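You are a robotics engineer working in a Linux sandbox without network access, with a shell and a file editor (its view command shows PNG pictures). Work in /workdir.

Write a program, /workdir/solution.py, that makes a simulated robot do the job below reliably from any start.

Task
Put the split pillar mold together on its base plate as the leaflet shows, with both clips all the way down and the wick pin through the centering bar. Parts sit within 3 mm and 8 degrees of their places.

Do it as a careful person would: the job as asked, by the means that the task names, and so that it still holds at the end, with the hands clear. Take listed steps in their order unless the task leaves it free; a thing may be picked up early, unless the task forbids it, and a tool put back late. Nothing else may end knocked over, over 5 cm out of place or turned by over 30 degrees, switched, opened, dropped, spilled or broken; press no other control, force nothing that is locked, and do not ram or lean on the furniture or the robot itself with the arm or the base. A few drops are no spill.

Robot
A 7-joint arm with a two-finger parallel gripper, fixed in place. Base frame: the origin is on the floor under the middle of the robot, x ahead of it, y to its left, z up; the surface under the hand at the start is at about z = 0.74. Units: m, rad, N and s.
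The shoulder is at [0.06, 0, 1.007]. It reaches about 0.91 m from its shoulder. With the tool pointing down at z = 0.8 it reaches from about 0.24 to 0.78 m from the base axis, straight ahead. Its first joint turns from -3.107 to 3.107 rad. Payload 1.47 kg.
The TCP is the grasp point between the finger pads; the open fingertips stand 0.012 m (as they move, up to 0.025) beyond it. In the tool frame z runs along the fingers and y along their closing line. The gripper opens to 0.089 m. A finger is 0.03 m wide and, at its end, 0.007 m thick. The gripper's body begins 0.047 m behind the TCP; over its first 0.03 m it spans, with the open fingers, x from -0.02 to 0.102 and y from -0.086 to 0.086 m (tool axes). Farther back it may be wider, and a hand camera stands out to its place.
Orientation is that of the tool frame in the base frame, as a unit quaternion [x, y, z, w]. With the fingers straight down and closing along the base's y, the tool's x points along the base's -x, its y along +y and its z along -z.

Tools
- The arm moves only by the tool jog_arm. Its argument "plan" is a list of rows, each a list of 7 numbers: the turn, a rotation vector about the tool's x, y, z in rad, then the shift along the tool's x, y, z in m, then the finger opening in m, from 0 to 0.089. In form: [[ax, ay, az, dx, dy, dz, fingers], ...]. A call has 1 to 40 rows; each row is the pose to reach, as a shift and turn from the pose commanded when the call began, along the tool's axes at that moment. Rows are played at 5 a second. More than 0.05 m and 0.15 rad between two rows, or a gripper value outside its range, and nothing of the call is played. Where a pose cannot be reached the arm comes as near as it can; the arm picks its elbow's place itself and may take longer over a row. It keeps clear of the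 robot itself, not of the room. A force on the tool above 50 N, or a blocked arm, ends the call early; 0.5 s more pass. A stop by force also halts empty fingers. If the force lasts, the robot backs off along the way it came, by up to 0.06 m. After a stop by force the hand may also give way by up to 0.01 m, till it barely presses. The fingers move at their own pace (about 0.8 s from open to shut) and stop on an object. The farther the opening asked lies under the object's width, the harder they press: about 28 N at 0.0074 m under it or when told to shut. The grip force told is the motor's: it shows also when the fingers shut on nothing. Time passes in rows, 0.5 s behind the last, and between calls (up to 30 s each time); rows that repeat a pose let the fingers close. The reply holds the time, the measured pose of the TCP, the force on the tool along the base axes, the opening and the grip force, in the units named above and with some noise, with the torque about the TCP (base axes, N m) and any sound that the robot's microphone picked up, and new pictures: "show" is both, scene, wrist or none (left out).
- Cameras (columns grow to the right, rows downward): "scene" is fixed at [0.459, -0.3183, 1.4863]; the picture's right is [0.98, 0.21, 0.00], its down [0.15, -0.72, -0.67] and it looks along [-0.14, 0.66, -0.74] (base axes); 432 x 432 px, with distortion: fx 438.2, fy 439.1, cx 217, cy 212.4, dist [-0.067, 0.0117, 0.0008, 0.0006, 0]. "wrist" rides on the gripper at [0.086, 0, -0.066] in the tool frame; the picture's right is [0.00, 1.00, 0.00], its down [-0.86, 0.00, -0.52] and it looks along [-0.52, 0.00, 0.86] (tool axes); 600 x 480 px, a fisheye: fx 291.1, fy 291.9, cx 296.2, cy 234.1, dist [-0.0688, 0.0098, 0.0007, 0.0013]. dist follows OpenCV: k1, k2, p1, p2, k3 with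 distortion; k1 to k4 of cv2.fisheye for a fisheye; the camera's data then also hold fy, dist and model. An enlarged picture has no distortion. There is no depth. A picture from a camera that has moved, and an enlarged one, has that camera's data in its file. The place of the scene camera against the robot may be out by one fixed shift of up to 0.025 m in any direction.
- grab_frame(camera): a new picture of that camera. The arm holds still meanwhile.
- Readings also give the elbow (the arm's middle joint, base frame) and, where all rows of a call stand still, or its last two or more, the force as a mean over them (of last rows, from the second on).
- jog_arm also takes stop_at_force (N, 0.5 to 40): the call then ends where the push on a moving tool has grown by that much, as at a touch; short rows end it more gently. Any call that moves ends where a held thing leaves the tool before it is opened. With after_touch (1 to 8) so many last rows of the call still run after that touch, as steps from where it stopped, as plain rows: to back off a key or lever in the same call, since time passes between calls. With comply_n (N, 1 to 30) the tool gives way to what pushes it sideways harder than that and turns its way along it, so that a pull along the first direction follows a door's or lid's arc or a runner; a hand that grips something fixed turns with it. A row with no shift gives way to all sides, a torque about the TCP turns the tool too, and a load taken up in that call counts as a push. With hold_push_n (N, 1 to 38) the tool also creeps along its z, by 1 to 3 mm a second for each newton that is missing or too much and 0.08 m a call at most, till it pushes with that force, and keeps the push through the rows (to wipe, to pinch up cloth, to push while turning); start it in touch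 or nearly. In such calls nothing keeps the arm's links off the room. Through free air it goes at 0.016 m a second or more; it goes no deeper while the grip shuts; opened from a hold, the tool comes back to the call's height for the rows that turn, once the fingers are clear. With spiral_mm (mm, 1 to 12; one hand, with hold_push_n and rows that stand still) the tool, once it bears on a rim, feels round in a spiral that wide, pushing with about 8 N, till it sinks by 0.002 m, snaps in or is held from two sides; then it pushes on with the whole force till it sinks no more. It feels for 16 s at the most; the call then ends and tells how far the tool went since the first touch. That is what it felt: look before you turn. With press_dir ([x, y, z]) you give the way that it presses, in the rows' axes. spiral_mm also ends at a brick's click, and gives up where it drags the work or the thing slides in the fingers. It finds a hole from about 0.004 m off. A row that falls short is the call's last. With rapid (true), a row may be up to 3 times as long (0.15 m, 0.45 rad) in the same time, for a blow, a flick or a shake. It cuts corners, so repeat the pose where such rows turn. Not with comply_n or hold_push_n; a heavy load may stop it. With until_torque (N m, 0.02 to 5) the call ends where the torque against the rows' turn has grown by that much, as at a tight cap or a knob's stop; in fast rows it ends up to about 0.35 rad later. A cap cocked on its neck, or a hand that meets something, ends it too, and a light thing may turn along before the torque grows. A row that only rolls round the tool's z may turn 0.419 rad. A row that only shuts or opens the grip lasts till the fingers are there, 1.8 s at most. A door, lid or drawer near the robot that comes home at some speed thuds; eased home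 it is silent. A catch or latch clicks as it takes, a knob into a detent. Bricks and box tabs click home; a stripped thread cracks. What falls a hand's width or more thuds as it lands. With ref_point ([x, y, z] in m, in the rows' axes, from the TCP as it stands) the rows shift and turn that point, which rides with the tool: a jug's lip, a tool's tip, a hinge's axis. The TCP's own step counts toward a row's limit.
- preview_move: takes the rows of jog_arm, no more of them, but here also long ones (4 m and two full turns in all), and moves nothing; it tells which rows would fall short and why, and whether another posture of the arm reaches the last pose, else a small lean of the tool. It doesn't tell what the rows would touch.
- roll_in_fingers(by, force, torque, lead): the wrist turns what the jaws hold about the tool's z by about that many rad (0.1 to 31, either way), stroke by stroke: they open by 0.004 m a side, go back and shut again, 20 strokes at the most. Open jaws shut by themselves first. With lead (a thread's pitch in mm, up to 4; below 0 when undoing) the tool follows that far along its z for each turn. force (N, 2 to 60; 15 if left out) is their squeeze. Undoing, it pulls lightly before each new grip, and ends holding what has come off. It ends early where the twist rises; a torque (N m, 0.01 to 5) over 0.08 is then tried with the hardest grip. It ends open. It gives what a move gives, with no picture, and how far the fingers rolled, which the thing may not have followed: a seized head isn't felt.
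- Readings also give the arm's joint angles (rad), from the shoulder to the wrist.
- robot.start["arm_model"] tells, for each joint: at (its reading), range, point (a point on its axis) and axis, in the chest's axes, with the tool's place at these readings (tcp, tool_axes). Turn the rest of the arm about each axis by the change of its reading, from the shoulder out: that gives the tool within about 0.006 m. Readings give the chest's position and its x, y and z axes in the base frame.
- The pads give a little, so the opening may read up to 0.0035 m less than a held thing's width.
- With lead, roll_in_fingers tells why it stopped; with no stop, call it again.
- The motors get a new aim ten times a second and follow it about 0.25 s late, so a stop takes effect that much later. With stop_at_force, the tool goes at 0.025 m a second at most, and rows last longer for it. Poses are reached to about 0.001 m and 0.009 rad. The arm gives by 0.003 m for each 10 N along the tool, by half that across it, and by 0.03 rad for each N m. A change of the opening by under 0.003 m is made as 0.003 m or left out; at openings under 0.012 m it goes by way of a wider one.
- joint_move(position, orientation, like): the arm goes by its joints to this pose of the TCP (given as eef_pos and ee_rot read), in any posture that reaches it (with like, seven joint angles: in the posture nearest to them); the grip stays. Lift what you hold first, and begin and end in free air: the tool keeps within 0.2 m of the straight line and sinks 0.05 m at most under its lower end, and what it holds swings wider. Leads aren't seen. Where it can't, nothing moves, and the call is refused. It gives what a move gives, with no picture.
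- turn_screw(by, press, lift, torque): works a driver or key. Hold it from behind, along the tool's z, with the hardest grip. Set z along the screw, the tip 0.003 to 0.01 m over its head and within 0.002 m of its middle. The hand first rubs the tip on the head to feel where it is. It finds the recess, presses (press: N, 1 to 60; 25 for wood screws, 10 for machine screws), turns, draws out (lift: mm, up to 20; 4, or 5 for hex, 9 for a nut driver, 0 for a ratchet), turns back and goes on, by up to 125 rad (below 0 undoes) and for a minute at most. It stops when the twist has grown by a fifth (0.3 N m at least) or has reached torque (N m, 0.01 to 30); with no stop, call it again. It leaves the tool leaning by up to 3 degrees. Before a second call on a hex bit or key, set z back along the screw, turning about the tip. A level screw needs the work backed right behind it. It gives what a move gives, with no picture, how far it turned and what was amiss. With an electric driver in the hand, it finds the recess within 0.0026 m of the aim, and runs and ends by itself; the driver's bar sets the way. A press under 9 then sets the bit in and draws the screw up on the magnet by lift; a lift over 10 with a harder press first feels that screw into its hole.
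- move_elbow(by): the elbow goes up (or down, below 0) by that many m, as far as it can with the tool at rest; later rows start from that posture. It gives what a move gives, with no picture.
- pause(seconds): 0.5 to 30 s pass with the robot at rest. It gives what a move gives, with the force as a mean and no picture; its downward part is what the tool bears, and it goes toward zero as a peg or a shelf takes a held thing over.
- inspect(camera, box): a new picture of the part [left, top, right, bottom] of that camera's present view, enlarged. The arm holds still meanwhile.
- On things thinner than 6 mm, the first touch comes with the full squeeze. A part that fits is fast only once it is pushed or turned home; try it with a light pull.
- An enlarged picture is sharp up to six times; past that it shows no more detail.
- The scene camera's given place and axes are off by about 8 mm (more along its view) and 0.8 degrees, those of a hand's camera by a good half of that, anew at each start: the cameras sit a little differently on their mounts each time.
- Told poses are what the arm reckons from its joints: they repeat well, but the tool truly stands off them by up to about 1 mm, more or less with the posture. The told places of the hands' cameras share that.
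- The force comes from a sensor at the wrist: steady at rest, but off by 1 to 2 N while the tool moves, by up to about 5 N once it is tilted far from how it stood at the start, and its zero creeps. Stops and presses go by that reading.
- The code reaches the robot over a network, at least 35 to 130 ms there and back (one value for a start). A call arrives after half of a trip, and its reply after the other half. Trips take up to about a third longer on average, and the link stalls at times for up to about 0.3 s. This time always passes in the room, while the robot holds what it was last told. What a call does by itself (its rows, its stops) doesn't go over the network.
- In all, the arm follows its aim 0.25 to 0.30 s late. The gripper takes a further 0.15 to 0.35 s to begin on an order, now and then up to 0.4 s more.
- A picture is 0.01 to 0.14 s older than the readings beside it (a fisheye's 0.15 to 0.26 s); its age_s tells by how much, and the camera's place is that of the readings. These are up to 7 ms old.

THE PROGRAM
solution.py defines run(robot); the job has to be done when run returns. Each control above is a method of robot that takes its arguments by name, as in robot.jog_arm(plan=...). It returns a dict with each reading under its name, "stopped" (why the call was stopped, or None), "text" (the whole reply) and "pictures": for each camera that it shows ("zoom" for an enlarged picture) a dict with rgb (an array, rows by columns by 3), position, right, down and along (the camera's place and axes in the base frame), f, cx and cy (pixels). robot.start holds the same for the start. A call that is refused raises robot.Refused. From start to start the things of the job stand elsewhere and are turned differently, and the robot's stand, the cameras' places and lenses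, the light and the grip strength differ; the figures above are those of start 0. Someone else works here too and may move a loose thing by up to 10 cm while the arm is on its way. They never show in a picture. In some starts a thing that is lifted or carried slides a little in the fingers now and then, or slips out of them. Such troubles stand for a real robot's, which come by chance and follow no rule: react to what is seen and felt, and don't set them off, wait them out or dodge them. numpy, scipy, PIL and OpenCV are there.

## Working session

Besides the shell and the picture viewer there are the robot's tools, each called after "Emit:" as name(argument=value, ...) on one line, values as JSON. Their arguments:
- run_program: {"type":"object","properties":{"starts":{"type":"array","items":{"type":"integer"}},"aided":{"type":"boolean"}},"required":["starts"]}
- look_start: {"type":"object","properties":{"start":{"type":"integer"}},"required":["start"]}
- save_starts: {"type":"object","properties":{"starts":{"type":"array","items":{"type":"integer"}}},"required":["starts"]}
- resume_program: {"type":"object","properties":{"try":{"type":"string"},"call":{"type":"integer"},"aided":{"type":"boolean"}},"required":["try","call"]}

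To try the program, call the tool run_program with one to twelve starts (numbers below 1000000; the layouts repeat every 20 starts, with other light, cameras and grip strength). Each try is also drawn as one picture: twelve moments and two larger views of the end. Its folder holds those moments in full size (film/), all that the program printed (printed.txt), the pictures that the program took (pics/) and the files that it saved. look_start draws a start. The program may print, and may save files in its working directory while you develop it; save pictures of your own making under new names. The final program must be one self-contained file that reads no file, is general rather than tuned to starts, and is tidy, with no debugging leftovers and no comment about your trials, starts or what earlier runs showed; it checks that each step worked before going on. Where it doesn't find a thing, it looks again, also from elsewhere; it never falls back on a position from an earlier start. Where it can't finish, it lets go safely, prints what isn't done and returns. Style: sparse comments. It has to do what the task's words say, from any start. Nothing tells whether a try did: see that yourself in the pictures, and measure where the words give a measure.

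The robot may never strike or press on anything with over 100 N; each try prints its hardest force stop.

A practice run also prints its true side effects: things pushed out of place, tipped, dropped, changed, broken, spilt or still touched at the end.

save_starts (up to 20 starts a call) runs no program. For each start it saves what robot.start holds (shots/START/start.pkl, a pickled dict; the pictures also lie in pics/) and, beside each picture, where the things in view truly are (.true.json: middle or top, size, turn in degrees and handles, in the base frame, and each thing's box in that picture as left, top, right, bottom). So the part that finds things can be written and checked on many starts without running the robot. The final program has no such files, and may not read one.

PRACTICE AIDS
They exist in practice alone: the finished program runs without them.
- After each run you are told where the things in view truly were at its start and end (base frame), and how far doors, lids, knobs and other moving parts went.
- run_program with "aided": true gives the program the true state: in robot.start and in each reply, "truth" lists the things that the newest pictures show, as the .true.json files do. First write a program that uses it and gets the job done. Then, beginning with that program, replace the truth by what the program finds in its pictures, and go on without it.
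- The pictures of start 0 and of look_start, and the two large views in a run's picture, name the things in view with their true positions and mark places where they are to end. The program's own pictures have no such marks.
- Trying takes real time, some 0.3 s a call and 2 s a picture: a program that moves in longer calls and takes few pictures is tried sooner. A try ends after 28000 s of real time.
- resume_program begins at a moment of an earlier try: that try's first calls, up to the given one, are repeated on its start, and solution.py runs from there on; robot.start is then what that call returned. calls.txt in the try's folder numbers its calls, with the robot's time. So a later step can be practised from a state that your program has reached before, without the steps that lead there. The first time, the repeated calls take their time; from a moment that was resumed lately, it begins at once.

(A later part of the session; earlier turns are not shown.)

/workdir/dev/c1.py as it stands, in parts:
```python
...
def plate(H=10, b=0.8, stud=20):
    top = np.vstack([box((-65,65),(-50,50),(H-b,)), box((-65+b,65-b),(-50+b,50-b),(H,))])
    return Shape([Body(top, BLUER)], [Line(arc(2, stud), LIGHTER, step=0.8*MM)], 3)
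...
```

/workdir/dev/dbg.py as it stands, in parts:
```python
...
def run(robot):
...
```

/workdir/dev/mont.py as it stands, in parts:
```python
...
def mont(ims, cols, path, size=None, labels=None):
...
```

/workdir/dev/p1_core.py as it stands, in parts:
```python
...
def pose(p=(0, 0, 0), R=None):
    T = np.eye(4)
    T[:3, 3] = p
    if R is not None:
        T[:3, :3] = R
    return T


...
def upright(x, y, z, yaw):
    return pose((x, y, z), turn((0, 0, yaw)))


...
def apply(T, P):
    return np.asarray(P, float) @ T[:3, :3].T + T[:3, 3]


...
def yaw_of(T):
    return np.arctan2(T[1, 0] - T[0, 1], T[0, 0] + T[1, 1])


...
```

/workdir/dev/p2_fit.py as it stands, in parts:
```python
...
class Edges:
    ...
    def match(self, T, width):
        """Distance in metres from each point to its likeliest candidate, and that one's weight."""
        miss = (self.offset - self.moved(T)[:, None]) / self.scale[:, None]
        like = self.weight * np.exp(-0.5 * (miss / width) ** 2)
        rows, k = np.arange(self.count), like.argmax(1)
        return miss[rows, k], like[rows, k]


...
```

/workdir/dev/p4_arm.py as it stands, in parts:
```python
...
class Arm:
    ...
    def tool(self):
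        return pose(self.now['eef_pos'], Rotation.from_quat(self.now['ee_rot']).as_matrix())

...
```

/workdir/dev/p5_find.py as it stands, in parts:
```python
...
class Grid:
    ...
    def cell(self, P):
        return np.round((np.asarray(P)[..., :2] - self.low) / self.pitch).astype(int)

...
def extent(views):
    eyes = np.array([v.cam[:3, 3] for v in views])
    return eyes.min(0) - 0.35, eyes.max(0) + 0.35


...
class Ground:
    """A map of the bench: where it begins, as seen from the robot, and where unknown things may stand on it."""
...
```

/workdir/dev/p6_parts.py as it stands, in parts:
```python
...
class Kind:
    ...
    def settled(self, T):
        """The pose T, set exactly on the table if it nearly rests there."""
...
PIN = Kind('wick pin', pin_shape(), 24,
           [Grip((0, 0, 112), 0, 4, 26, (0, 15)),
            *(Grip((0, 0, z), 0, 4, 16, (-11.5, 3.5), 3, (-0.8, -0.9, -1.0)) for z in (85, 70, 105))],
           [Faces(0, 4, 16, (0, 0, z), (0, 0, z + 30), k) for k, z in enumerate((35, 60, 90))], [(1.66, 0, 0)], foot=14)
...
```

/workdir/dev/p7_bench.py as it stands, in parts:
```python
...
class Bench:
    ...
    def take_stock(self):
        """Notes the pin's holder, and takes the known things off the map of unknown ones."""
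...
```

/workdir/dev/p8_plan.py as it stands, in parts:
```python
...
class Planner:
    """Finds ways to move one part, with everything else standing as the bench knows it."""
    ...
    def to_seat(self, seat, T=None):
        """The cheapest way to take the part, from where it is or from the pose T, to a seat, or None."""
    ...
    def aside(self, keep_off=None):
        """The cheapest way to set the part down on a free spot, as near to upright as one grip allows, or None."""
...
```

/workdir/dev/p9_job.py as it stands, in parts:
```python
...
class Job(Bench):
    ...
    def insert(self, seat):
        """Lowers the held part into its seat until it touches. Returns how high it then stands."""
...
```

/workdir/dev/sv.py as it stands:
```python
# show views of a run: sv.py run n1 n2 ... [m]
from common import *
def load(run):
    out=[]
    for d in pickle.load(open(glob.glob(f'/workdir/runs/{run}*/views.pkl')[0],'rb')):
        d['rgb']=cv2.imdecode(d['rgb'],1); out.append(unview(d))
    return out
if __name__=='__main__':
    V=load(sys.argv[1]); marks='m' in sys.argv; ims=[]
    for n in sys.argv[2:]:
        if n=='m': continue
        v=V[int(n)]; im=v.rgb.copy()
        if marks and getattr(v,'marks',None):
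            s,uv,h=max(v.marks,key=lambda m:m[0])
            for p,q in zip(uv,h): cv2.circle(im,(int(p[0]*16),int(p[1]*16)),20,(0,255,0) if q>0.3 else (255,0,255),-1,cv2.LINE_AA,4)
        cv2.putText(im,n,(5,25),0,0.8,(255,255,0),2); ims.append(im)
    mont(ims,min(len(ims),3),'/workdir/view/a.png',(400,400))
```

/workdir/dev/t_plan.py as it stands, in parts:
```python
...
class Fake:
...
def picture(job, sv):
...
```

```bash
cd /workdir; sed -n 37,150p runs/031_start9/trace.txt | cut -c1-190 | grep -v "play True"
```

```text
LET wick pin 9/11 h59
  144 SLIP wick pin [ 600.7 -272.5  919. ] 49.8 tilt 173 None
  153 see base plate True [ 611.4 -309.2  740. ] 85.7 #31 0.81/144 0.81/144 
  154 see base plate True [ 611.4 -309.2  740. ] 85.7 #32 0.81/144 0.81/144 
  153 inspect_seat seal True [-0.5 -1.6  5.2  1.2 -0.5 -0.1] #33 0.87/98 0.87/98 
  161 matches wick pin #35 0.34 [ 743.1 -198.9  753.8] -1.1 tilt 95; 0.23 [ 744.5 -182.8  753.8] -1.4 tilt 95; 0.19 [ 743.8 -170.   753.8] -1.7 tilt 95; 0.15 [ 617.9 -302.1  754. ] 3.9 
  161 examine wick pin 0.49 [ 742.1 -199.1  750.6] -1.2 tilt 94 #39 (cpu 5)
  154 find_again again wick pin [ 742.1 -199.1  750.6] -1.2 tilt 94 (cpu 6)
  181 choose ---- wick pin aside cost 24.9 lean 11.0 -> 16.0 (cpu 4)
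  196 play False z 0.8533 F [-0.9, 0.2, -0.6] o 0.0324 stopped in row 4: the force on the tool passed its limit at 96 N (the   
  210 matches wick pin #41 0.30 [ 740.9 -199.   753.8] -0.6 tilt 95; 0.23 [ 742.  -182.8  753.8] -1.1 tilt 95; 0.21 [ 742.4 -169.4  753.8] -1.1 tilt 95; 0.19 [ 737.1 -348.   753.8] 177.8 til
  210 examine wick pin 0.47 [ 742.7 -200.5  753.8] -1.3 tilt 95 #45 (cpu 5)
  201 find_again again wick pin [ 742.7 -200.5  753.8] -1.3 tilt 95 (cpu 7)
  181 pick NOT PICKED wick pin (cpu 7)
  230 choose ---- wick pin aside cost 24.3 lean 11.0 -> 17.0 (cpu 5)
  243 see wick pin True [ 743.3 -199.5  753.8] -1.3 tilt 95 #46 0.48/108 0.48/108 
  245 see wick pin True [ 741.4 -200.2  753.8] -0.8 tilt 95 #47 0.47/107 0.49/107 
  251 see_held True o 0.0040 at [48.7 -0.9  5.7] axis [-54.9   0.5] bias -1.6 #48 0.74/56 
  252 SLIP wick pin [ 740.4 -247.4  787.5] -90.0 tilt 169 stopped in row 6: the held thing left the tool; the commanded pose is now the measured one
  263 see base plate True [ 611.5 -309.1  740. ] 85.6 #49 0.80/144 0.80/144 
  264 see base plate True [ 611.5 -309.1  740. ] 85.6 #50 0.81/144 0.81/144 
  263 inspect_seat seal True [-0.4 -1.6  4.9  1.2 -0.5 -0.2] #51 0.87/98 0.87/98 
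  271 matches wick pin #53 0.41 [ 726.9 -200.2  753.8] 6.0 tilt 95; 0.21 [ 723.8 -187.1  753.8] 6.0 tilt 95; 0.18 [ 740.7 -348.6  753.8] -174.1 tilt 95; 0.16 [ 722.3 -169.8  753.8] 5.9 tilt 
  271 examine wick pin 0.47 [ 726.1 -200.6  753.8] 5.4 tilt 95 #57 (cpu 5)
  264 find_again again wick pin [ 726.1 -200.6  753.8] 5.4 tilt 95 (cpu 6)
  290 choose ---- wick pin aside cost 23.3 lean 0.0 -> 5.0 (cpu 4)
  303 see wick pin True [ 726.  -198.2  753.8] 5.7 tilt 95 #58 0.47/109 0.47/109 
  305 see wick pin True [ 725.7 -200.   753.8] 6.3 tilt 95 #59 0.48/109 0.51/109 
  312 see_held True o 0.0040 at [51.2 -0.8 16.6] axis [-57.    0.5] bias -1.5 #60 0.70/68 
  290 pick o 0.0040 
  314 route no route 
  334 examine wick pin 0.59 [701.6 -41.4 757.6] -124.6 tilt 95 #64 
  350 choose ---- wick pin seat cost 19.6 lean 41.0 -> 57.0 
  365 see wick pin unseen wick pin [701.6 -41.4 757.6] -124.6 tilt 95 #65 0.05/107 0.06/127 
  382 matches wick pin #67 0.45 [676.9 -24.3 753.8] -124.3 tilt 95; 0.28 [742.6   0.6 753.8] -161.8 tilt 95; 0.28 [577.6 232.9 754. ] 2.3; 0.26 [693.7 139.8 753.8] 20.5 tilt 95 
  382 examine wick pin 0.55 [676.1 -24.5 753.8] -124.9 tilt 95 #71 (cpu 5)
  371 find_again again wick pin [676.1 -24.5 753.8] -124.9 tilt 95 (cpu 6)
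  350 pick NOT PICKED wick pin (cpu 6)
  400 choose ---- wick pin aside cost 21.7 lean 0.0 -> 5.0 (cpu 4)
  412 see wick pin True [676.2 -24.7 753.8] -124.9 tilt 95 #72 0.52/131 0.52/131 
  414 see wick pin True [676.1 -24.7 753.8] -125.0 tilt 95 #73 0.50/104 0.50/104 
  420 see_held True o 0.0040 at [-48.3  -0.2  16.9] axis [57.   0.2] bias -0.2 #74 0.48/37 
  400 pick o 0.0040 
  422 route z 0.793..0.807 n 25 
  441 examine wick pin 0.57 [558.5  13.3 753.8] 91.1 tilt 95 #78 
  458 choose ---- wick pin aside cost 24.5 lean 0.0 -> 5.0 (cpu 4)
  471 see wick pin True [558.4  12.5 753.8] 91.4 tilt 95 #79 0.57/109 0.57/109 
  473 see wick pin True [557.7  13.3 753.8] 90.8 tilt 95 #80 0.58/109 0.58/109 
  478 see_held True o 0.0040 at [51.9 -0.1 17.2] axis [-57.1  -0.3] bias 2.3 #81 0.64/71 
  458 pick o 0.0040 
  480 route z 0.795..0.897 n 38 
  504 examine wick pin 0.57 [678.1 -20.7 753.8] -122.6 tilt 95 #85 
  520 choose ---- wick pin aside cost 21.6 lean 0.0 -> 5.0 (cpu 4)
  530 see wick pin True [677.2 -21.3 753.8] -123.0 tilt 95 #86 0.52/129 0.52/129 
  532 see wick pin True [677.6 -21.1 753.8] -122.9 tilt 95 #87 0.51/108 0.51/108 
  537 see_held True o 0.0040 at [-47.5   0.   17.6] axis [57.1  0.1] bias -0.4 #88 0.47/36 
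  520 pick o 0.0040 
  540 route z 0.794..0.807 n 25 
  558 examine wick pin 0.58 [560.   12.7 753.8] 91.9 tilt 95 #92 
  575 choose ---- wick pin aside cost 23.5 lean 0.0 -> 5.0 (cpu 4)
  591 see wick pin True [558.1  13.3 753.8] 91.1 tilt 95 #93 0.57/109 0.57/109 
  593 see wick pin True [558.2  13.1 753.8] 91.1 tilt 95 #94 0.59/109 0.59/109 
  599 see_held True o 0.0040 at [51.3  0.2 16.5] axis [-57.1  -0.5] bias 0.8 #95 0.59/70 
  575 pick o 0.0040 
  601 route z 0.793..0.897 n 29 
  610 play False z 0.7730 F [-0.3, -0.3, 0.3] o 0.0040 stopped in row 14: the force on the tool changed by as much as was ask  
  623 examine wick pin 0.57 [678.3 -20.6 753.8] -123.1 tilt 95 #99 
  639 choose ---- wick pin aside cost 22.5 lean 0.0 -> 5.0 (cpu 3)
  651 see wick pin True [679.4 -20.6 753.8] -122.7 tilt 95 #100 0.55/109 0.52/109 
  653 see wick pin True [679.5 -20.3 753.8] -122.7 tilt 95 #101 0.54/109 0.54/109 
  659 see_held True o 0.0040 at [51.6 -1.2 17.5] axis [-57.1   0.7] bias 2.2 #102 0.57/69 
  639 pick o 0.0040 
  661 route z 0.810..0.898 n 6 
  676 examine wick pin 0.55 [677.2 -22.5 753.8] -124.0 tilt 95 #106 
  693 choose ---- wick pin aside cost 23.4 lean 0.0 -> 5.0 (cpu 3)
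  705 see wick pin True [677.8 -21.3 753.8] -123.2 tilt 95 #107 0.55/109 0.55/109 
  707 see wick pin True [677.8 -21.4 753.8] -123.3 tilt 95 #108 0.56/109 0.55/109 
  713 see_held True o 0.0040 at [51.1 -1.2 17.5] axis [-57.1   0.4] bias 1.9 #109 0.57/71 
  693 pick o 0.0040 
  715 route z 0.796..0.898 n 16 
  732 examine wick pin 0.61 [685.2 -59.6 758.6] -132.3 tilt 96 #113 
  749 choose ---- wick pin seat cost 19.6 lean 41.0 -> 57.0 
  762 see wick pin unseen wick pin [685.2 -59.6 758.6] -132.3 tilt 96 #114 0.06/107 0.05/115 
  778 matches wick pin #116 0.47 [663.4 -39.8 753.8] -132.3 tilt 95; 0.29 [742.7   0.6 753.8] -161.9 tilt 95; 0.27 [577.3 232.2 754. ] 3.8; 0.23 [751.1 -22.9 753.8] -161.8 tilt 95 
  778 examine wick pin 0.62 [685.  -59.7 757.9] -132.4 tilt 96 #120 
  768 find_again again wick pin [685.  -59.7 757.9] -132.4 tilt 96 (cpu 3)
  749 pick NOT PICKED wick pin (cpu 3)
  794 choose ---- wick pin seat cost 20.4 lean 41.0 -> 57.0 
  807 see wick pin unseen wick pin [685.  -59.7 757.9] -132.4 tilt 96 #121 0.05/109 0.05/122 
  824 matches wick pin #123 0.46 [663.3 -39.4 753.8] -132.1 tilt 95; 0.28 [577.4 232.7 754. ] 8.9; 0.26 [696.1 132.9 753.8] 20.6 tilt 95; 0.25 [745.6  -7.5 753.8] -161.8 tilt 95 
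  824 examine wick pin 0.61 [685.3 -59.9 758.4] -132.4 tilt 96 #127 
  813 find_again again wick pin [685.3 -59.9 758.4] -132.4 tilt 96 (cpu 3)
  794 pick NOT PICKED wick pin (cpu 3)
  840 choose ---- wick pin seat cost 19.4 lean 41.0 -> 57.0 
  854 see wick pin unseen wick pin [685.3 -59.9 758.4] -132.4 tilt 96 #128 0.06/106 0.06/114 
  871 matches wick pin #130 0.46 [663.7 -39.3 753.8] -132.2 tilt 95; 0.31 [577.6 232.9 754. ] 6.3; 0.30 [742.9   1.3 753.8] -161.8 tilt 95; 0.24 [751.1 -22.  753.8] -161.8 tilt 95 
  871 examine wick pin 0.61 [685.8 -60.4 758.2] -132.4 tilt 96 #134 
  860 find_again again wick pin [685.8 -60.4 758.2] -132.4 tilt 96 (cpu 3)
  840 pick NOT PICKED wick pin (cpu 3)
  888 choose ---- wick pin seat cost 21.3 lean 41.0 -> 57.0 
```

```bash
cd /workdir/dev; python3 sv.py 031_start9 115 117 118 119 120 121 m; sed -n 150,260p ../runs/031_start9/trace.txt | cut -c1-170 | grep -v "play True" | grep -v "see wick pin unseen\|matches\|find_again"
```

```text
  888 choose ---- wick pin seat cost 21.3 lean 41.0 -> 57.0 
  918 examine wick pin 0.62 [686.7 -61.2 758.6] -132.4 tilt 95 #141 
  888 pick NOT PICKED wick pin 
  935 choose ---- wick pin seat cost 19.0 lean 41.0 -> 57.0 
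  964 examine wick pin 0.65 [685.1 -60.  758.4] -132.4 tilt 96 #148 
  935 pick NOT PICKED wick pin (cpu 3)
  981 choose ---- wick pin seat cost 23.2 lean 41.0 -> 57.0 
 1010 examine wick pin 0.62 [686.6 -61.2 758.4] -132.4 tilt 95 #155 
  981 pick NOT PICKED wick pin (cpu 3)
 1027 choose ---- wick pin seat cost 19.4 lean 41.0 -> 57.0 
 1054 examine wick pin 0.60 [684.2 -58.9 758.2] -132.4 tilt 96 #162 
 1027 pick NOT PICKED wick pin (cpu 3)
 1071 choose ---- wick pin seat cost 23.7 lean 41.0 -> 57.0 
 1101 examine wick pin 0.62 [683.9 -58.7 758. ] -132.4 tilt 96 #169 
 1071 pick NOT PICKED wick pin (cpu 3)
 1118 choose ---- wick pin seat cost 24.1 lean 41.0 -> 57.0 
 1149 examine wick pin 0.57 [684.  -58.6 758. ] -132.4 tilt 95 #176 
 1118 pick NOT PICKED wick pin (cpu 4)
 1166 choose ---- wick pin seat cost 25.5 lean 41.0 -> 57.0 
 1195 examine wick pin 0.57 [663.1 -40.  753.8] -132.5 tilt 95 #183 
 1166 pick NOT PICKED wick pin (cpu 3)
 1212 choose ---- wick pin aside cost 24.2 lean 11.0 -> 17.0 (cpu 4)
 1221 see wick pin True [662.  -39.8 753.8] -132.9 tilt 95 #184 0.52/125 0.52/126 
 1223 see wick pin True [662.4 -39.7 753.8] -132.8 tilt 95 #185 0.52/105 0.52/105 
 1229 see_held True o 0.0040 at [-49.    0.1   4.1] axis [54.9 -0.1] bias -0.3 #186 0.46/35 
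 1212 pick o 0.0040 
 1231 route z 0.790..0.793 n 22 
 1250 examine wick pin 0.57 [558.    7.2 753.8] 93.2 tilt 95 #190 
 1267 choose ---- wick pin aside cost 26.7 lean 0.0 -> 5.0 (cpu 4)
 1283 see wick pin True [558.1   6.1 753.8] 93.2 tilt 95 #191 0.49/110 0.49/110 
 1285 see wick pin True [557.    7.5 753.8] 92.7 tilt 95 #192 0.52/110 0.54/110 
 1291 see_held True o 0.0040 at [76.   0.3 14.9] axis [-57.1  -0.4] bias 0.0 #193 0.55/79 
 1267 pick o 0.0040 
 1293 route z 0.791..0.796 n 24 
 1311 examine wick pin 0.56 [678.2 -20.3 753.8] -122.4 tilt 95 #197 
 1328 choose ---- wick pin aside cost 24.8 lean 0.0 -> 5.0 (cpu 3)
 1339 see wick pin True [678.6 -20.4 753.8] -122.6 tilt 95 #198 0.40/63 0.40/63 
 1341 see wick pin True [679.4 -19.  753.8] -121.4 tilt 95 #199 0.42/63 0.42/63 
 1347 see_held True o 0.0040 at [107.   -1.9  11.9] axis [-57.1   1.1] bias 0.8 #200 0.46/42 
 1328 pick o 0.0040 
 1349 route z 0.789..0.796 n 6 
 1363 examine wick pin 0.56 [686.6  13.4 753.8] -89.8 tilt 95 #204 
 1380 choose ---- wick pin seat cost 15.9 lean 38.0 -> 57.0 
 1392 see wick pin True [687.3  15.  753.8] -89.7 tilt 95 #205 0.44/147 0.43/147 
 1394 see wick pin True [687.3  15.  753.8] -89.6 tilt 95 #206 0.44/147 0.37/147 
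 1399 see_held True o 0.0040 at [46.9  0.3 57.8] axis [-48.3  -1.1] bias 0.6 #207 0.46/126 
 1380 pick o 0.0040 
 1401 route z 0.793..0.933 n 34 
 1417 see_held True o 0.0040 at [48.  -0.5 58.5] axis [-48.3  -0.2] bias -0.6 #208 0.34/125 0.26/128 0.20/131 0.36/116 0.37/131 0.34/32 0.30/129 
 1417 see base plate True [ 611.3 -310.6  740. ] 85.8 #209 0.32/130 0.34/131 
 1422 see_held True o 0.0040 at [47.  -0.5 58. ] axis [-48.2  -0.1] bias -0.1 #210 0.51/124 0.31/131 0.20/133 0.45/117 0.47/130 0.39/32 0.41/128 
 1422 see base plate True [ 611.5 -310.4  740. ] 86.2 #211 0.44/129 0.44/129 
 1424 play False z 0.8327 F [-1.3, -0.9, 2.8] o 0.0040 stopped in row 13: the force on the tool changed by as much as was ask  
 1401 insert wick pin short 0.9 
 1433 see base plate True [ 611.4 -311.2  740. ] 86.3 #212 0.46/120 0.46/120 
 1432 inspect_seat wick pin True [-0.3  0.3  1.7 -0.6  0.7 -0.1] #213 0.45/164 0.17/163 
 1401 place ok 
 1433 choose ---- half seat cost 1.1 lean 0.0 -> 0.0 
 1439 see half True [509.6 106.7 740. ] -108.7 #214 0.62/235 0.62/235 
 1441 see half True [509.4 106.9 740. ] -108.4 #215 0.59/237 0.59/236 
 1446 see_held True o 0.0488 at [-12.2  -0.6 111.3] axis [ 0.  -0.1] bias -1.6 #216 0.71/188 
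 1433 pick o 0.0488 
 1448 route z 0.873..0.895 n 25 
LET half 19/25 h65
 1457 SLIP half [ 668.5 -203.6  915.6] 137.5 tilt 166 None
 1466 see base plate True [ 611.3 -309.   740. ] 85.6 #217 0.79/141 0.79/141 
 1468 see base plate True [ 611.3 -309.1  740. ] 85.6 #218 0.79/140 0.79/140 
 1466 inspect_seat wick pin True [-0.3 -0.1  0.4 -0.1  0.2  0.2] #219 0.77/163 0.76/163 
 1476 examine half 0.64 [ 628.8 -200.3  740. ] -91.9 #225 (cpu 4)
 1494 choose ---- half seat cost 1.2 lean 0.0 -> 0.0 
 1504 see half True [ 628.4 -199.9  740. ] -92.0 #226 0.68/235 0.68/235 
 1505 see half True [ 628.3 -199.6  740. ] -91.9 #227 0.60/237 0.60/237 
 1511 see_held True o 0.0488 at [-13.   -0.2 111.3] axis [ 0.1 -0.3] bias -1.7 #228 0.69/189 
 1494 pick o 0.0488 
 1513 route z 0.887..0.893 n 9 
 1516 see_held True o 0.0488 at [-13.   -0.2 111.3] axis [ 0.1 -0.2] bias 0.1 #229 0.66/188 
 1516 see base plate True [ 610.7 -308.4  740. ] 85.7 #230 0.61/41 0.61/41 
 1520 see_held True o 0.0488 at [-13.   -0.2 111.3] axis [ 0.1 -0.3] bias 0.2 #231 0.64/189 
```

View /workdir/view/a.png

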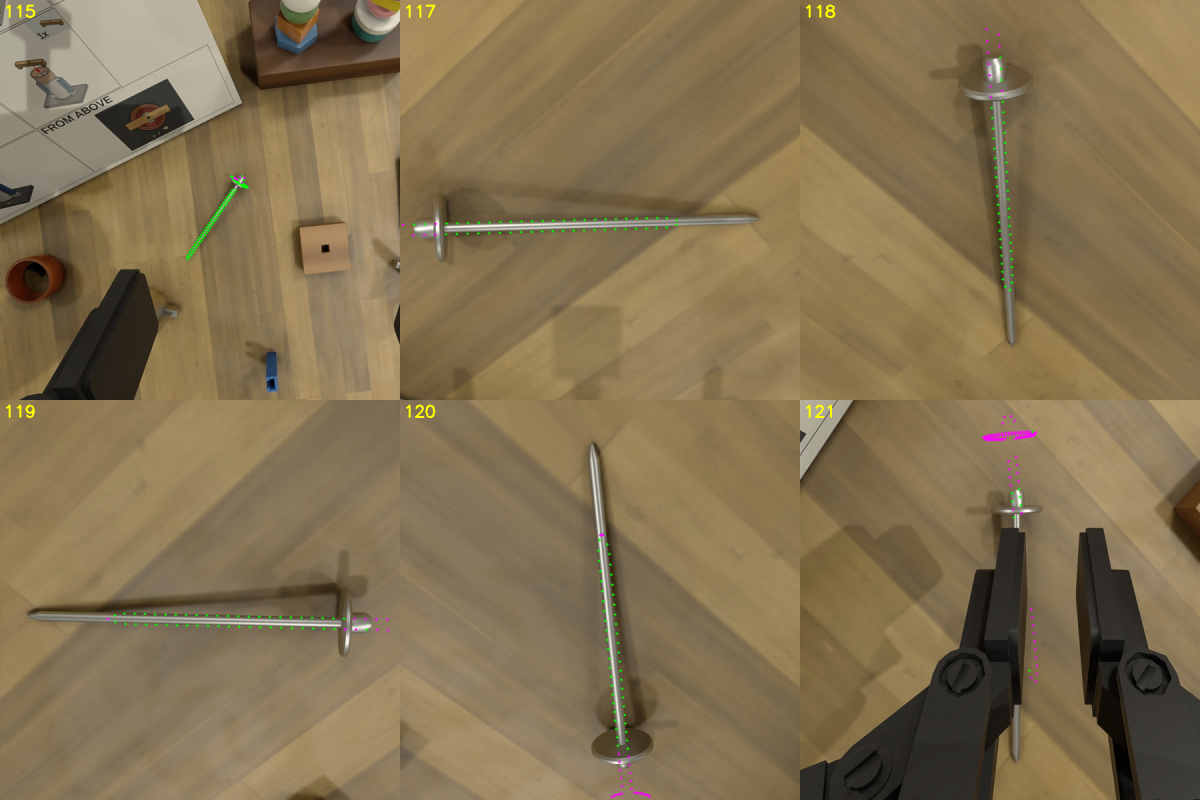

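```bash
cd /workdir/dev; cat > t_state.py <<'EOF'
# offline: a Job with the ground map and part poses of a recorded run
from sv import *
from t_plan import Fake, picture
import re
def state(run):
    k=int(run.split('start')[1])
    V=load(run); job=Job(Fake(k%20)); K={p.kind.name:p.kind for p in (job.plate,*job.parts)}
    for line in open(f'/workdir/runs/{run}/trace.txt'):
        m=re.match(r'\s*(\d+) detect (.*?) \[(.*?)\] (\S+)',line)
        if m:
            T=upright(*np.array(m[3].split(),float)/1e3,np.radians(float(m[4])))
            if m[2]=='base plate': job.plate.pose=T
            else: next(p for p in job.parts if p.kind is K[m[2]] and p.pose is None).pose=T; t=float(m[1])
    sv=[v for v in V if v.clock<=t+1 and v.tool[2,2]>-0.95 and v.tool[2,3]>1.05]
    job.ground=Ground(sv,*extent(sv)); job.take_stock()
    return job,sv
def seat(job,i):
    p,s=job.parts[i],job.seats[i]; p.seat=s; s.part=p; p.pose=job.plate.pose@s.pose
def lyingpin(x,y,yaw):
    T=upright(0,0,0,np.radians(yaw))@PIN.rests[1]; T[:2,3]=x/1e3,y/1e3; return T
EOF
cat > /tmp/a.py <<'EOF'
import sys; sys.path.insert(0,'/workdir/dev')
from t_state import *
job,sv=state('031_start9'); seat(job,0); pin=job.parts[1]; print(len(sv))
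im=picture(job,sv)
for x,y,yaw in ((676.1,-24.5,-124.9),(558.5,13.3,91.1),(663.1,-40,-132.5),(686.6,13.4,-89.8)):
    pin.pose=lyingpin(x,y,yaw); pl=Planner(job,pin); s=pl.to_seat(job.seats[1]); a=pl.aside()
    print((x,y,yaw),yaw_of(pin.pose),s and s.cost,'aside',a.cost,a.goal[:3,3],np.degrees(yaw_of(a.goal)),a.goal[:3,2],pin.pose[:3,2], (lambda s:s and s.cost)(pl.to_seat(job.seats[1],a.goal)), (lambda s:s and s.cost)(pl.to_seat(job.seats[1],PIN.settled(a.goal))))
    p=job.ground.grid.cell(apply(pin.pose,[(0,0,0),(0,0,0.13)]))*2; cv2.line(im,tuple(map(int,p[0])),tuple(map(int,p[1])),(255,255,255),1); cv2.circle(im,tuple(map(int,p[0])),4,(255,255,255))
mont([im[::-1]],1,'/workdir/view/a.png',(im.shape[1]*2,im.shape[0]*2))
EOF
python3 /tmp/a.py
```

```text
14
(676.1, -24.5, -124.9) -2.179916235740918 None aside 21.78559893471175 [ 0.678 -0.022  0.753] -122.93655355719844 [-0.839  0.544  0.   ] [-0.817  0.57  -0.089] 18.347725237297954 18.347725237297954
(558.5, 13.3, 91.1) 1.589994948566834 None aside 23.281558948467644 [ 0.678 -0.022  0.753] -122.93655355719844 [-0.839  0.544  0.   ] [ 0.996  0.019 -0.089] 18.347725237297954 18.347725237297954
(663.1, -40, -132.5) -2.3125612588924866 None aside 21.847245947865307 [ 0.678 -0.022  0.753] -122.93655355719844 [-0.839  0.544  0.   ] [-0.734  0.673 -0.089] 18.347725237297954 18.347725237297954
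(686.6, 13.4, -89.8) -1.567305668290908 13.822036634469342 aside 22.05632713537487 [0.557 0.012 0.753] 91.44091415065104 [1.    0.025 0.   ] [-0.996 -0.003 -0.089] 15.902161780079973 15.902161780079973
```

View /workdir/view/a.png

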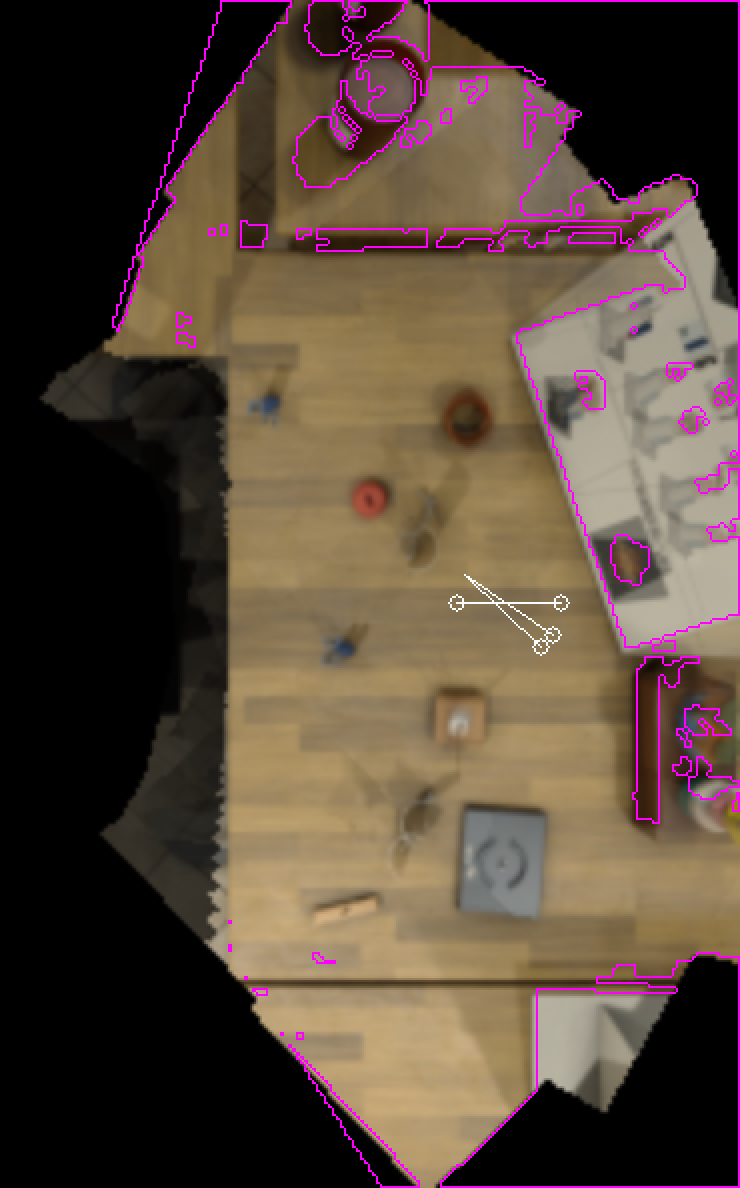

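```bash
cd /workdir; grep -v "play True\|see base\|inspect_seat\|matches" runs/031_start18/trace.txt | sed -n '/SLIP half/,/choose ---- clip/p' | cut -c1-175
```

```text
  318 SLIP half [304.9 261.1 875.4] -90.0 tilt 180 stopped in row 6: the held thing left the tool; the commanded pose is now the measured one
  336 examine half 0.53 [376.4 227.5 740. ] 97.3 tilt 90 #82 (cpu 7)
  329 find_again again half [376.4 227.5 740. ] 97.3 tilt 90 (cpu 9)
  353 choose ---- half aside cost 5.7 lean 11.0 -> 79.0 
  366 see half True [376.9 227.8 740. ] 97.5 tilt 90 #83 0.44/244 0.44/244 
  368 see half True [376.3 227.6 740. ] 97.5 tilt 90 #84 0.40/240 0.40/240 
  374 see_held True o 0.0720 at [-56.5  -0.2  33.6] axis [56.2 -0.3] bias -0.6 #85 0.36/211 
  353 pick o 0.0720 
  376 route z 0.784..0.841 n 20 
  387 play False z 0.8021 F [1.1, 0.4, 0.0] o 0.0720 stopped in row 14: the force on the tool changed by as much as was ask  
  400 examine half 0.73 [530.4 205.7 740. ] 147.6 #89 (cpu 4)
  417 choose ---- half seat cost 1.2 lean 0.0 -> 0.0 
  430 see half True [530.8 205.4 740. ] 147.7 #90 0.67/236 0.67/236 
  432 see half True [530.9 205.6 740. ] 147.7 #91 0.63/237 0.63/237 
  437 see_held True o 0.0490 at [-12.7  -0.7 111.1] axis [0.3 0.1] bias -1.1 #92 0.63/189 
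  438 SLIP half [524.8 195.2 871.1] 180.0 tilt 180 stopped in row 5: the held thing left the tool; the commanded pose is now the measured one
  460 examine half 0.72 [536.  214.7 740. ] 147.5 #101 (cpu 4)
  450 find_again again half [536.  214.7 740. ] 147.5 (cpu 6)
  477 choose ---- half seat cost 1.2 lean 0.0 -> 0.0 
  490 see half True [536.3 214.9 740. ] 147.5 #102 0.67/235 0.67/235 
  492 see half True [536.4 214.7 740. ] 147.5 #103 0.64/236 0.64/236 
  497 see_held True o 0.0490 at [-12.9  -0.3 111.3] axis [ 0.2 -0.2] bias -1.0 #104 0.62/192 
  477 pick o 0.0490 
  499 route z 0.873..0.905 n 53 
  501 SLIP half [485.1 207.7 873.7] -126.9 tilt 180 stopped in row 6: the held thing left the tool; the commanded pose is now the measured one
  520 examine half 0.73 [516.2 212.  740. ] 161.3 #113 (cpu 4)
  512 find_again again half [516.2 212.  740. ] 161.3 (cpu 6)
  538 choose ---- half seat cost 1.2 lean 0.0 -> 0.0 
  551 see half True [516.7 211.9 740. ] 161.2 #114 0.67/236 0.67/236 
  552 see half True [516.4 212.  740. ] 161.2 #115 0.64/238 0.64/238 
  558 see_held True o 0.0490 at [-13.   -0.1 111. ] axis [ 0.4 -0.3] bias -1.2 #116 0.63/191 
  538 pick o 0.0490 
  560 route z 0.873..0.904 n 51 
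  573 see_held True o 0.0490 at [-13.2  -0.  111. ] axis [ 0.5 -0.4] bias -0.1 #117 0.60/189 
  577 see_held True o 0.0490 at [-13.2  -0.1 111. ] axis [ 0.5 -0.3] bias -0.0 #119 0.58/189 
  582 play False z 0.8640 F [1.0, 0.7, 0.5] o 0.0490 stopped in row 10: the force on the tool changed by as much as was ask  
  560 insert half short -0.1 
  560 place ok 
  589 choose ---- half seat cost 4.2 lean 6.0 -> 6.0 
  595 see half True [223.6 628.  740. ] -49.3 #123 0.66/184 0.66/184 
  597 see half True [223.6 628.1 740. ] -49.3 #124 0.63/186 0.63/186 
  602 see_held True o 0.0490 at [  2.7  -0.4 111. ] axis [ 5.8 -0.1] bias -0.9 #125 0.74/143 
  589 pick o 0.0490 
  604 route z 0.872..0.893 n 12 
LET half 4/12 h31
  609 SLIP half [260.1 564.9 888.6] -165.6 tilt 165 None
  627 examine half 0.67 [270.1 620.8 765.1] 25.7 tilt 90 #136 (cpu 4)
  621 find_again again half [270.1 620.8 765.1] 25.7 tilt 90 (cpu 6)
  645 choose ---- half aside cost 5.2 lean 14.0 -> 79.0 
  654 see half True [270.  620.7 765.1] 25.8 tilt 90 #137 0.46/198 0.46/198 
  656 see half True [269.9 620.4 765.1] 25.5 tilt 90 #138 0.38/195 0.38/195 
  657 play False z 0.7771 F [-1.0, -0.2, 1.7] o 0.0860 stopped in row 9: the force on the tool changed by as much as was aske  
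  672 examine half 0.63 [270.2 620.8 764.8] 25.5 tilt 90 #144 (cpu 4)
  664 find_again again half [270.2 620.8 764.8] 25.5 tilt 90 (cpu 6)
  645 pick NOT PICKED half (cpu 6)
  690 choose ---- half aside cost 5.7 lean 14.0 -> 79.0 
  698 see half True [270.1 620.7 764.8] 25.7 tilt 90 #145 0.45/198 0.45/198 
  700 see half True [270.  620.2 764.8] 25.6 tilt 90 #146 0.42/196 0.42/196 
  701 play False z 0.7779 F [-0.8, 0.3, 0.3] o 0.0857 stopped in row 9: the force on the tool changed by as much as was aske  
  716 examine half 0.63 [270.1 620.8 765.2] 24.4 tilt 90 #152 (cpu 4)
  708 find_again again half [270.1 620.8 765.2] 24.4 tilt 90 (cpu 6)
  690 pick NOT PICKED half (cpu 6)
  734 choose ---- half aside cost 7.9 lean 14.0 -> 78.0 
  743 see half True [269.7 620.5 765.2] 24.4 tilt 90 #153 0.44/199 0.44/199 
  744 see half True [269.8 620.5 765.2] 24.4 tilt 90 #154 0.40/196 0.40/196 
  750 see_held NOT HELD half o 0.0720 at [-57.3  -0.1  20.9] axis [56.1  0.2] bias 0.0 #155 0.30/152 
  734 pick o 0.0720 
  752 route no route 
  754 SLIP half [235.5 670.6 953.3] 61.9 tilt 165 stopped in row 5: the held thing left the tool; the commanded pose is now the measured one
  772 examine half 0.63 [244.6 635.1 765.2] 9.3 tilt 90 #166 (cpu 4)
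  764 find_again again half [244.6 635.1 765.2] 9.3 tilt 90 (cpu 6)
  790 choose ---- half aside cost 23.8 lean 6.0 -> 0.0 
  804 see half True [244.5 635.4 765.2] 9.4 tilt 90 #167 0.75/109 0.75/109 
  806 see half True [244.8 635.3 765.2] 9.3 tilt 90 #168 0.74/109 0.74/109 
  811 see_held True o 0.0720 at [58.1 -0.6 12.2] axis [-57.3  -0. ] bias 0.2 #169 0.67/82 
  790 pick o 0.0720 
  812 route no route 
  823 play False z 0.7778 F [0.4, 0.8, -0.1] o 0.0720 stopped in row 13: the force on the tool changed by as much as was ask  
  833 examine half 0.60 [570.8 212.5 764.9] 106.3 tilt 90 #173 (cpu 4)
  848 choose ---- half aside cost 1.3 lean 63.0 -> 27.0 
  860 see half True [570.7 212.6 764.9] 106.2 tilt 90 #174 0.68/104 0.68/104 
  862 see half True [570.7 212.8 764.9] 106.1 tilt 90 #175 0.66/104 0.66/104 
  868 see_held True o 0.0720 at [22.3 -0.8 52.4] axis [-26.1   0.1] bias -0.4 #176 0.59/72 
  848 pick o 0.0720 
  870 route z 0.797..0.826 n 16 
  879 play False z 0.7973 F [0.2, 0.5, 0.6] o 0.0720 stopped in row 13: the force on the tool changed by as much as was ask  
  890 examine half 0.74 [535.  199.9 740. ] 112.7 #180 (cpu 4)
  905 choose ---- half seat cost 5.6 lean 0.0 -> 0.0 
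  914 see half True [534.8 200.2 740. ] 112.7 #181 0.74/188 0.74/188 
  916 see half True [534.7 200.3 740. ] 112.7 #182 0.75/190 0.75/190 
  921 see_held True o 0.0490 at [ 12.4  -0.  111.7] axis [ 0.1 -0.3] bias -0.9 #183 0.77/149 
  905 pick o 0.0490 
  923 route z 0.874..0.894 n 30 
  930 see_held True o 0.0490 at [ 12.4  -0.1 111.7] axis [ 0.  -0.3] bias 0.0 #184 0.80/149 
  934 see_held True o 0.0490 at [ 12.6  -0.  111.6] axis [-0.1 -0.3] bias 0.2 #186 0.62/149 
  939 play False z 0.8650 F [0.1, 0.2, 0.6] o 0.0490 stopped in row 10: the force on the tool changed by as much as was ask  
  923 insert half short 0.0 
  923 place ok 
  946 choose ---- clip seat cost 2.7 lean 0.0 -> 0.0 
```

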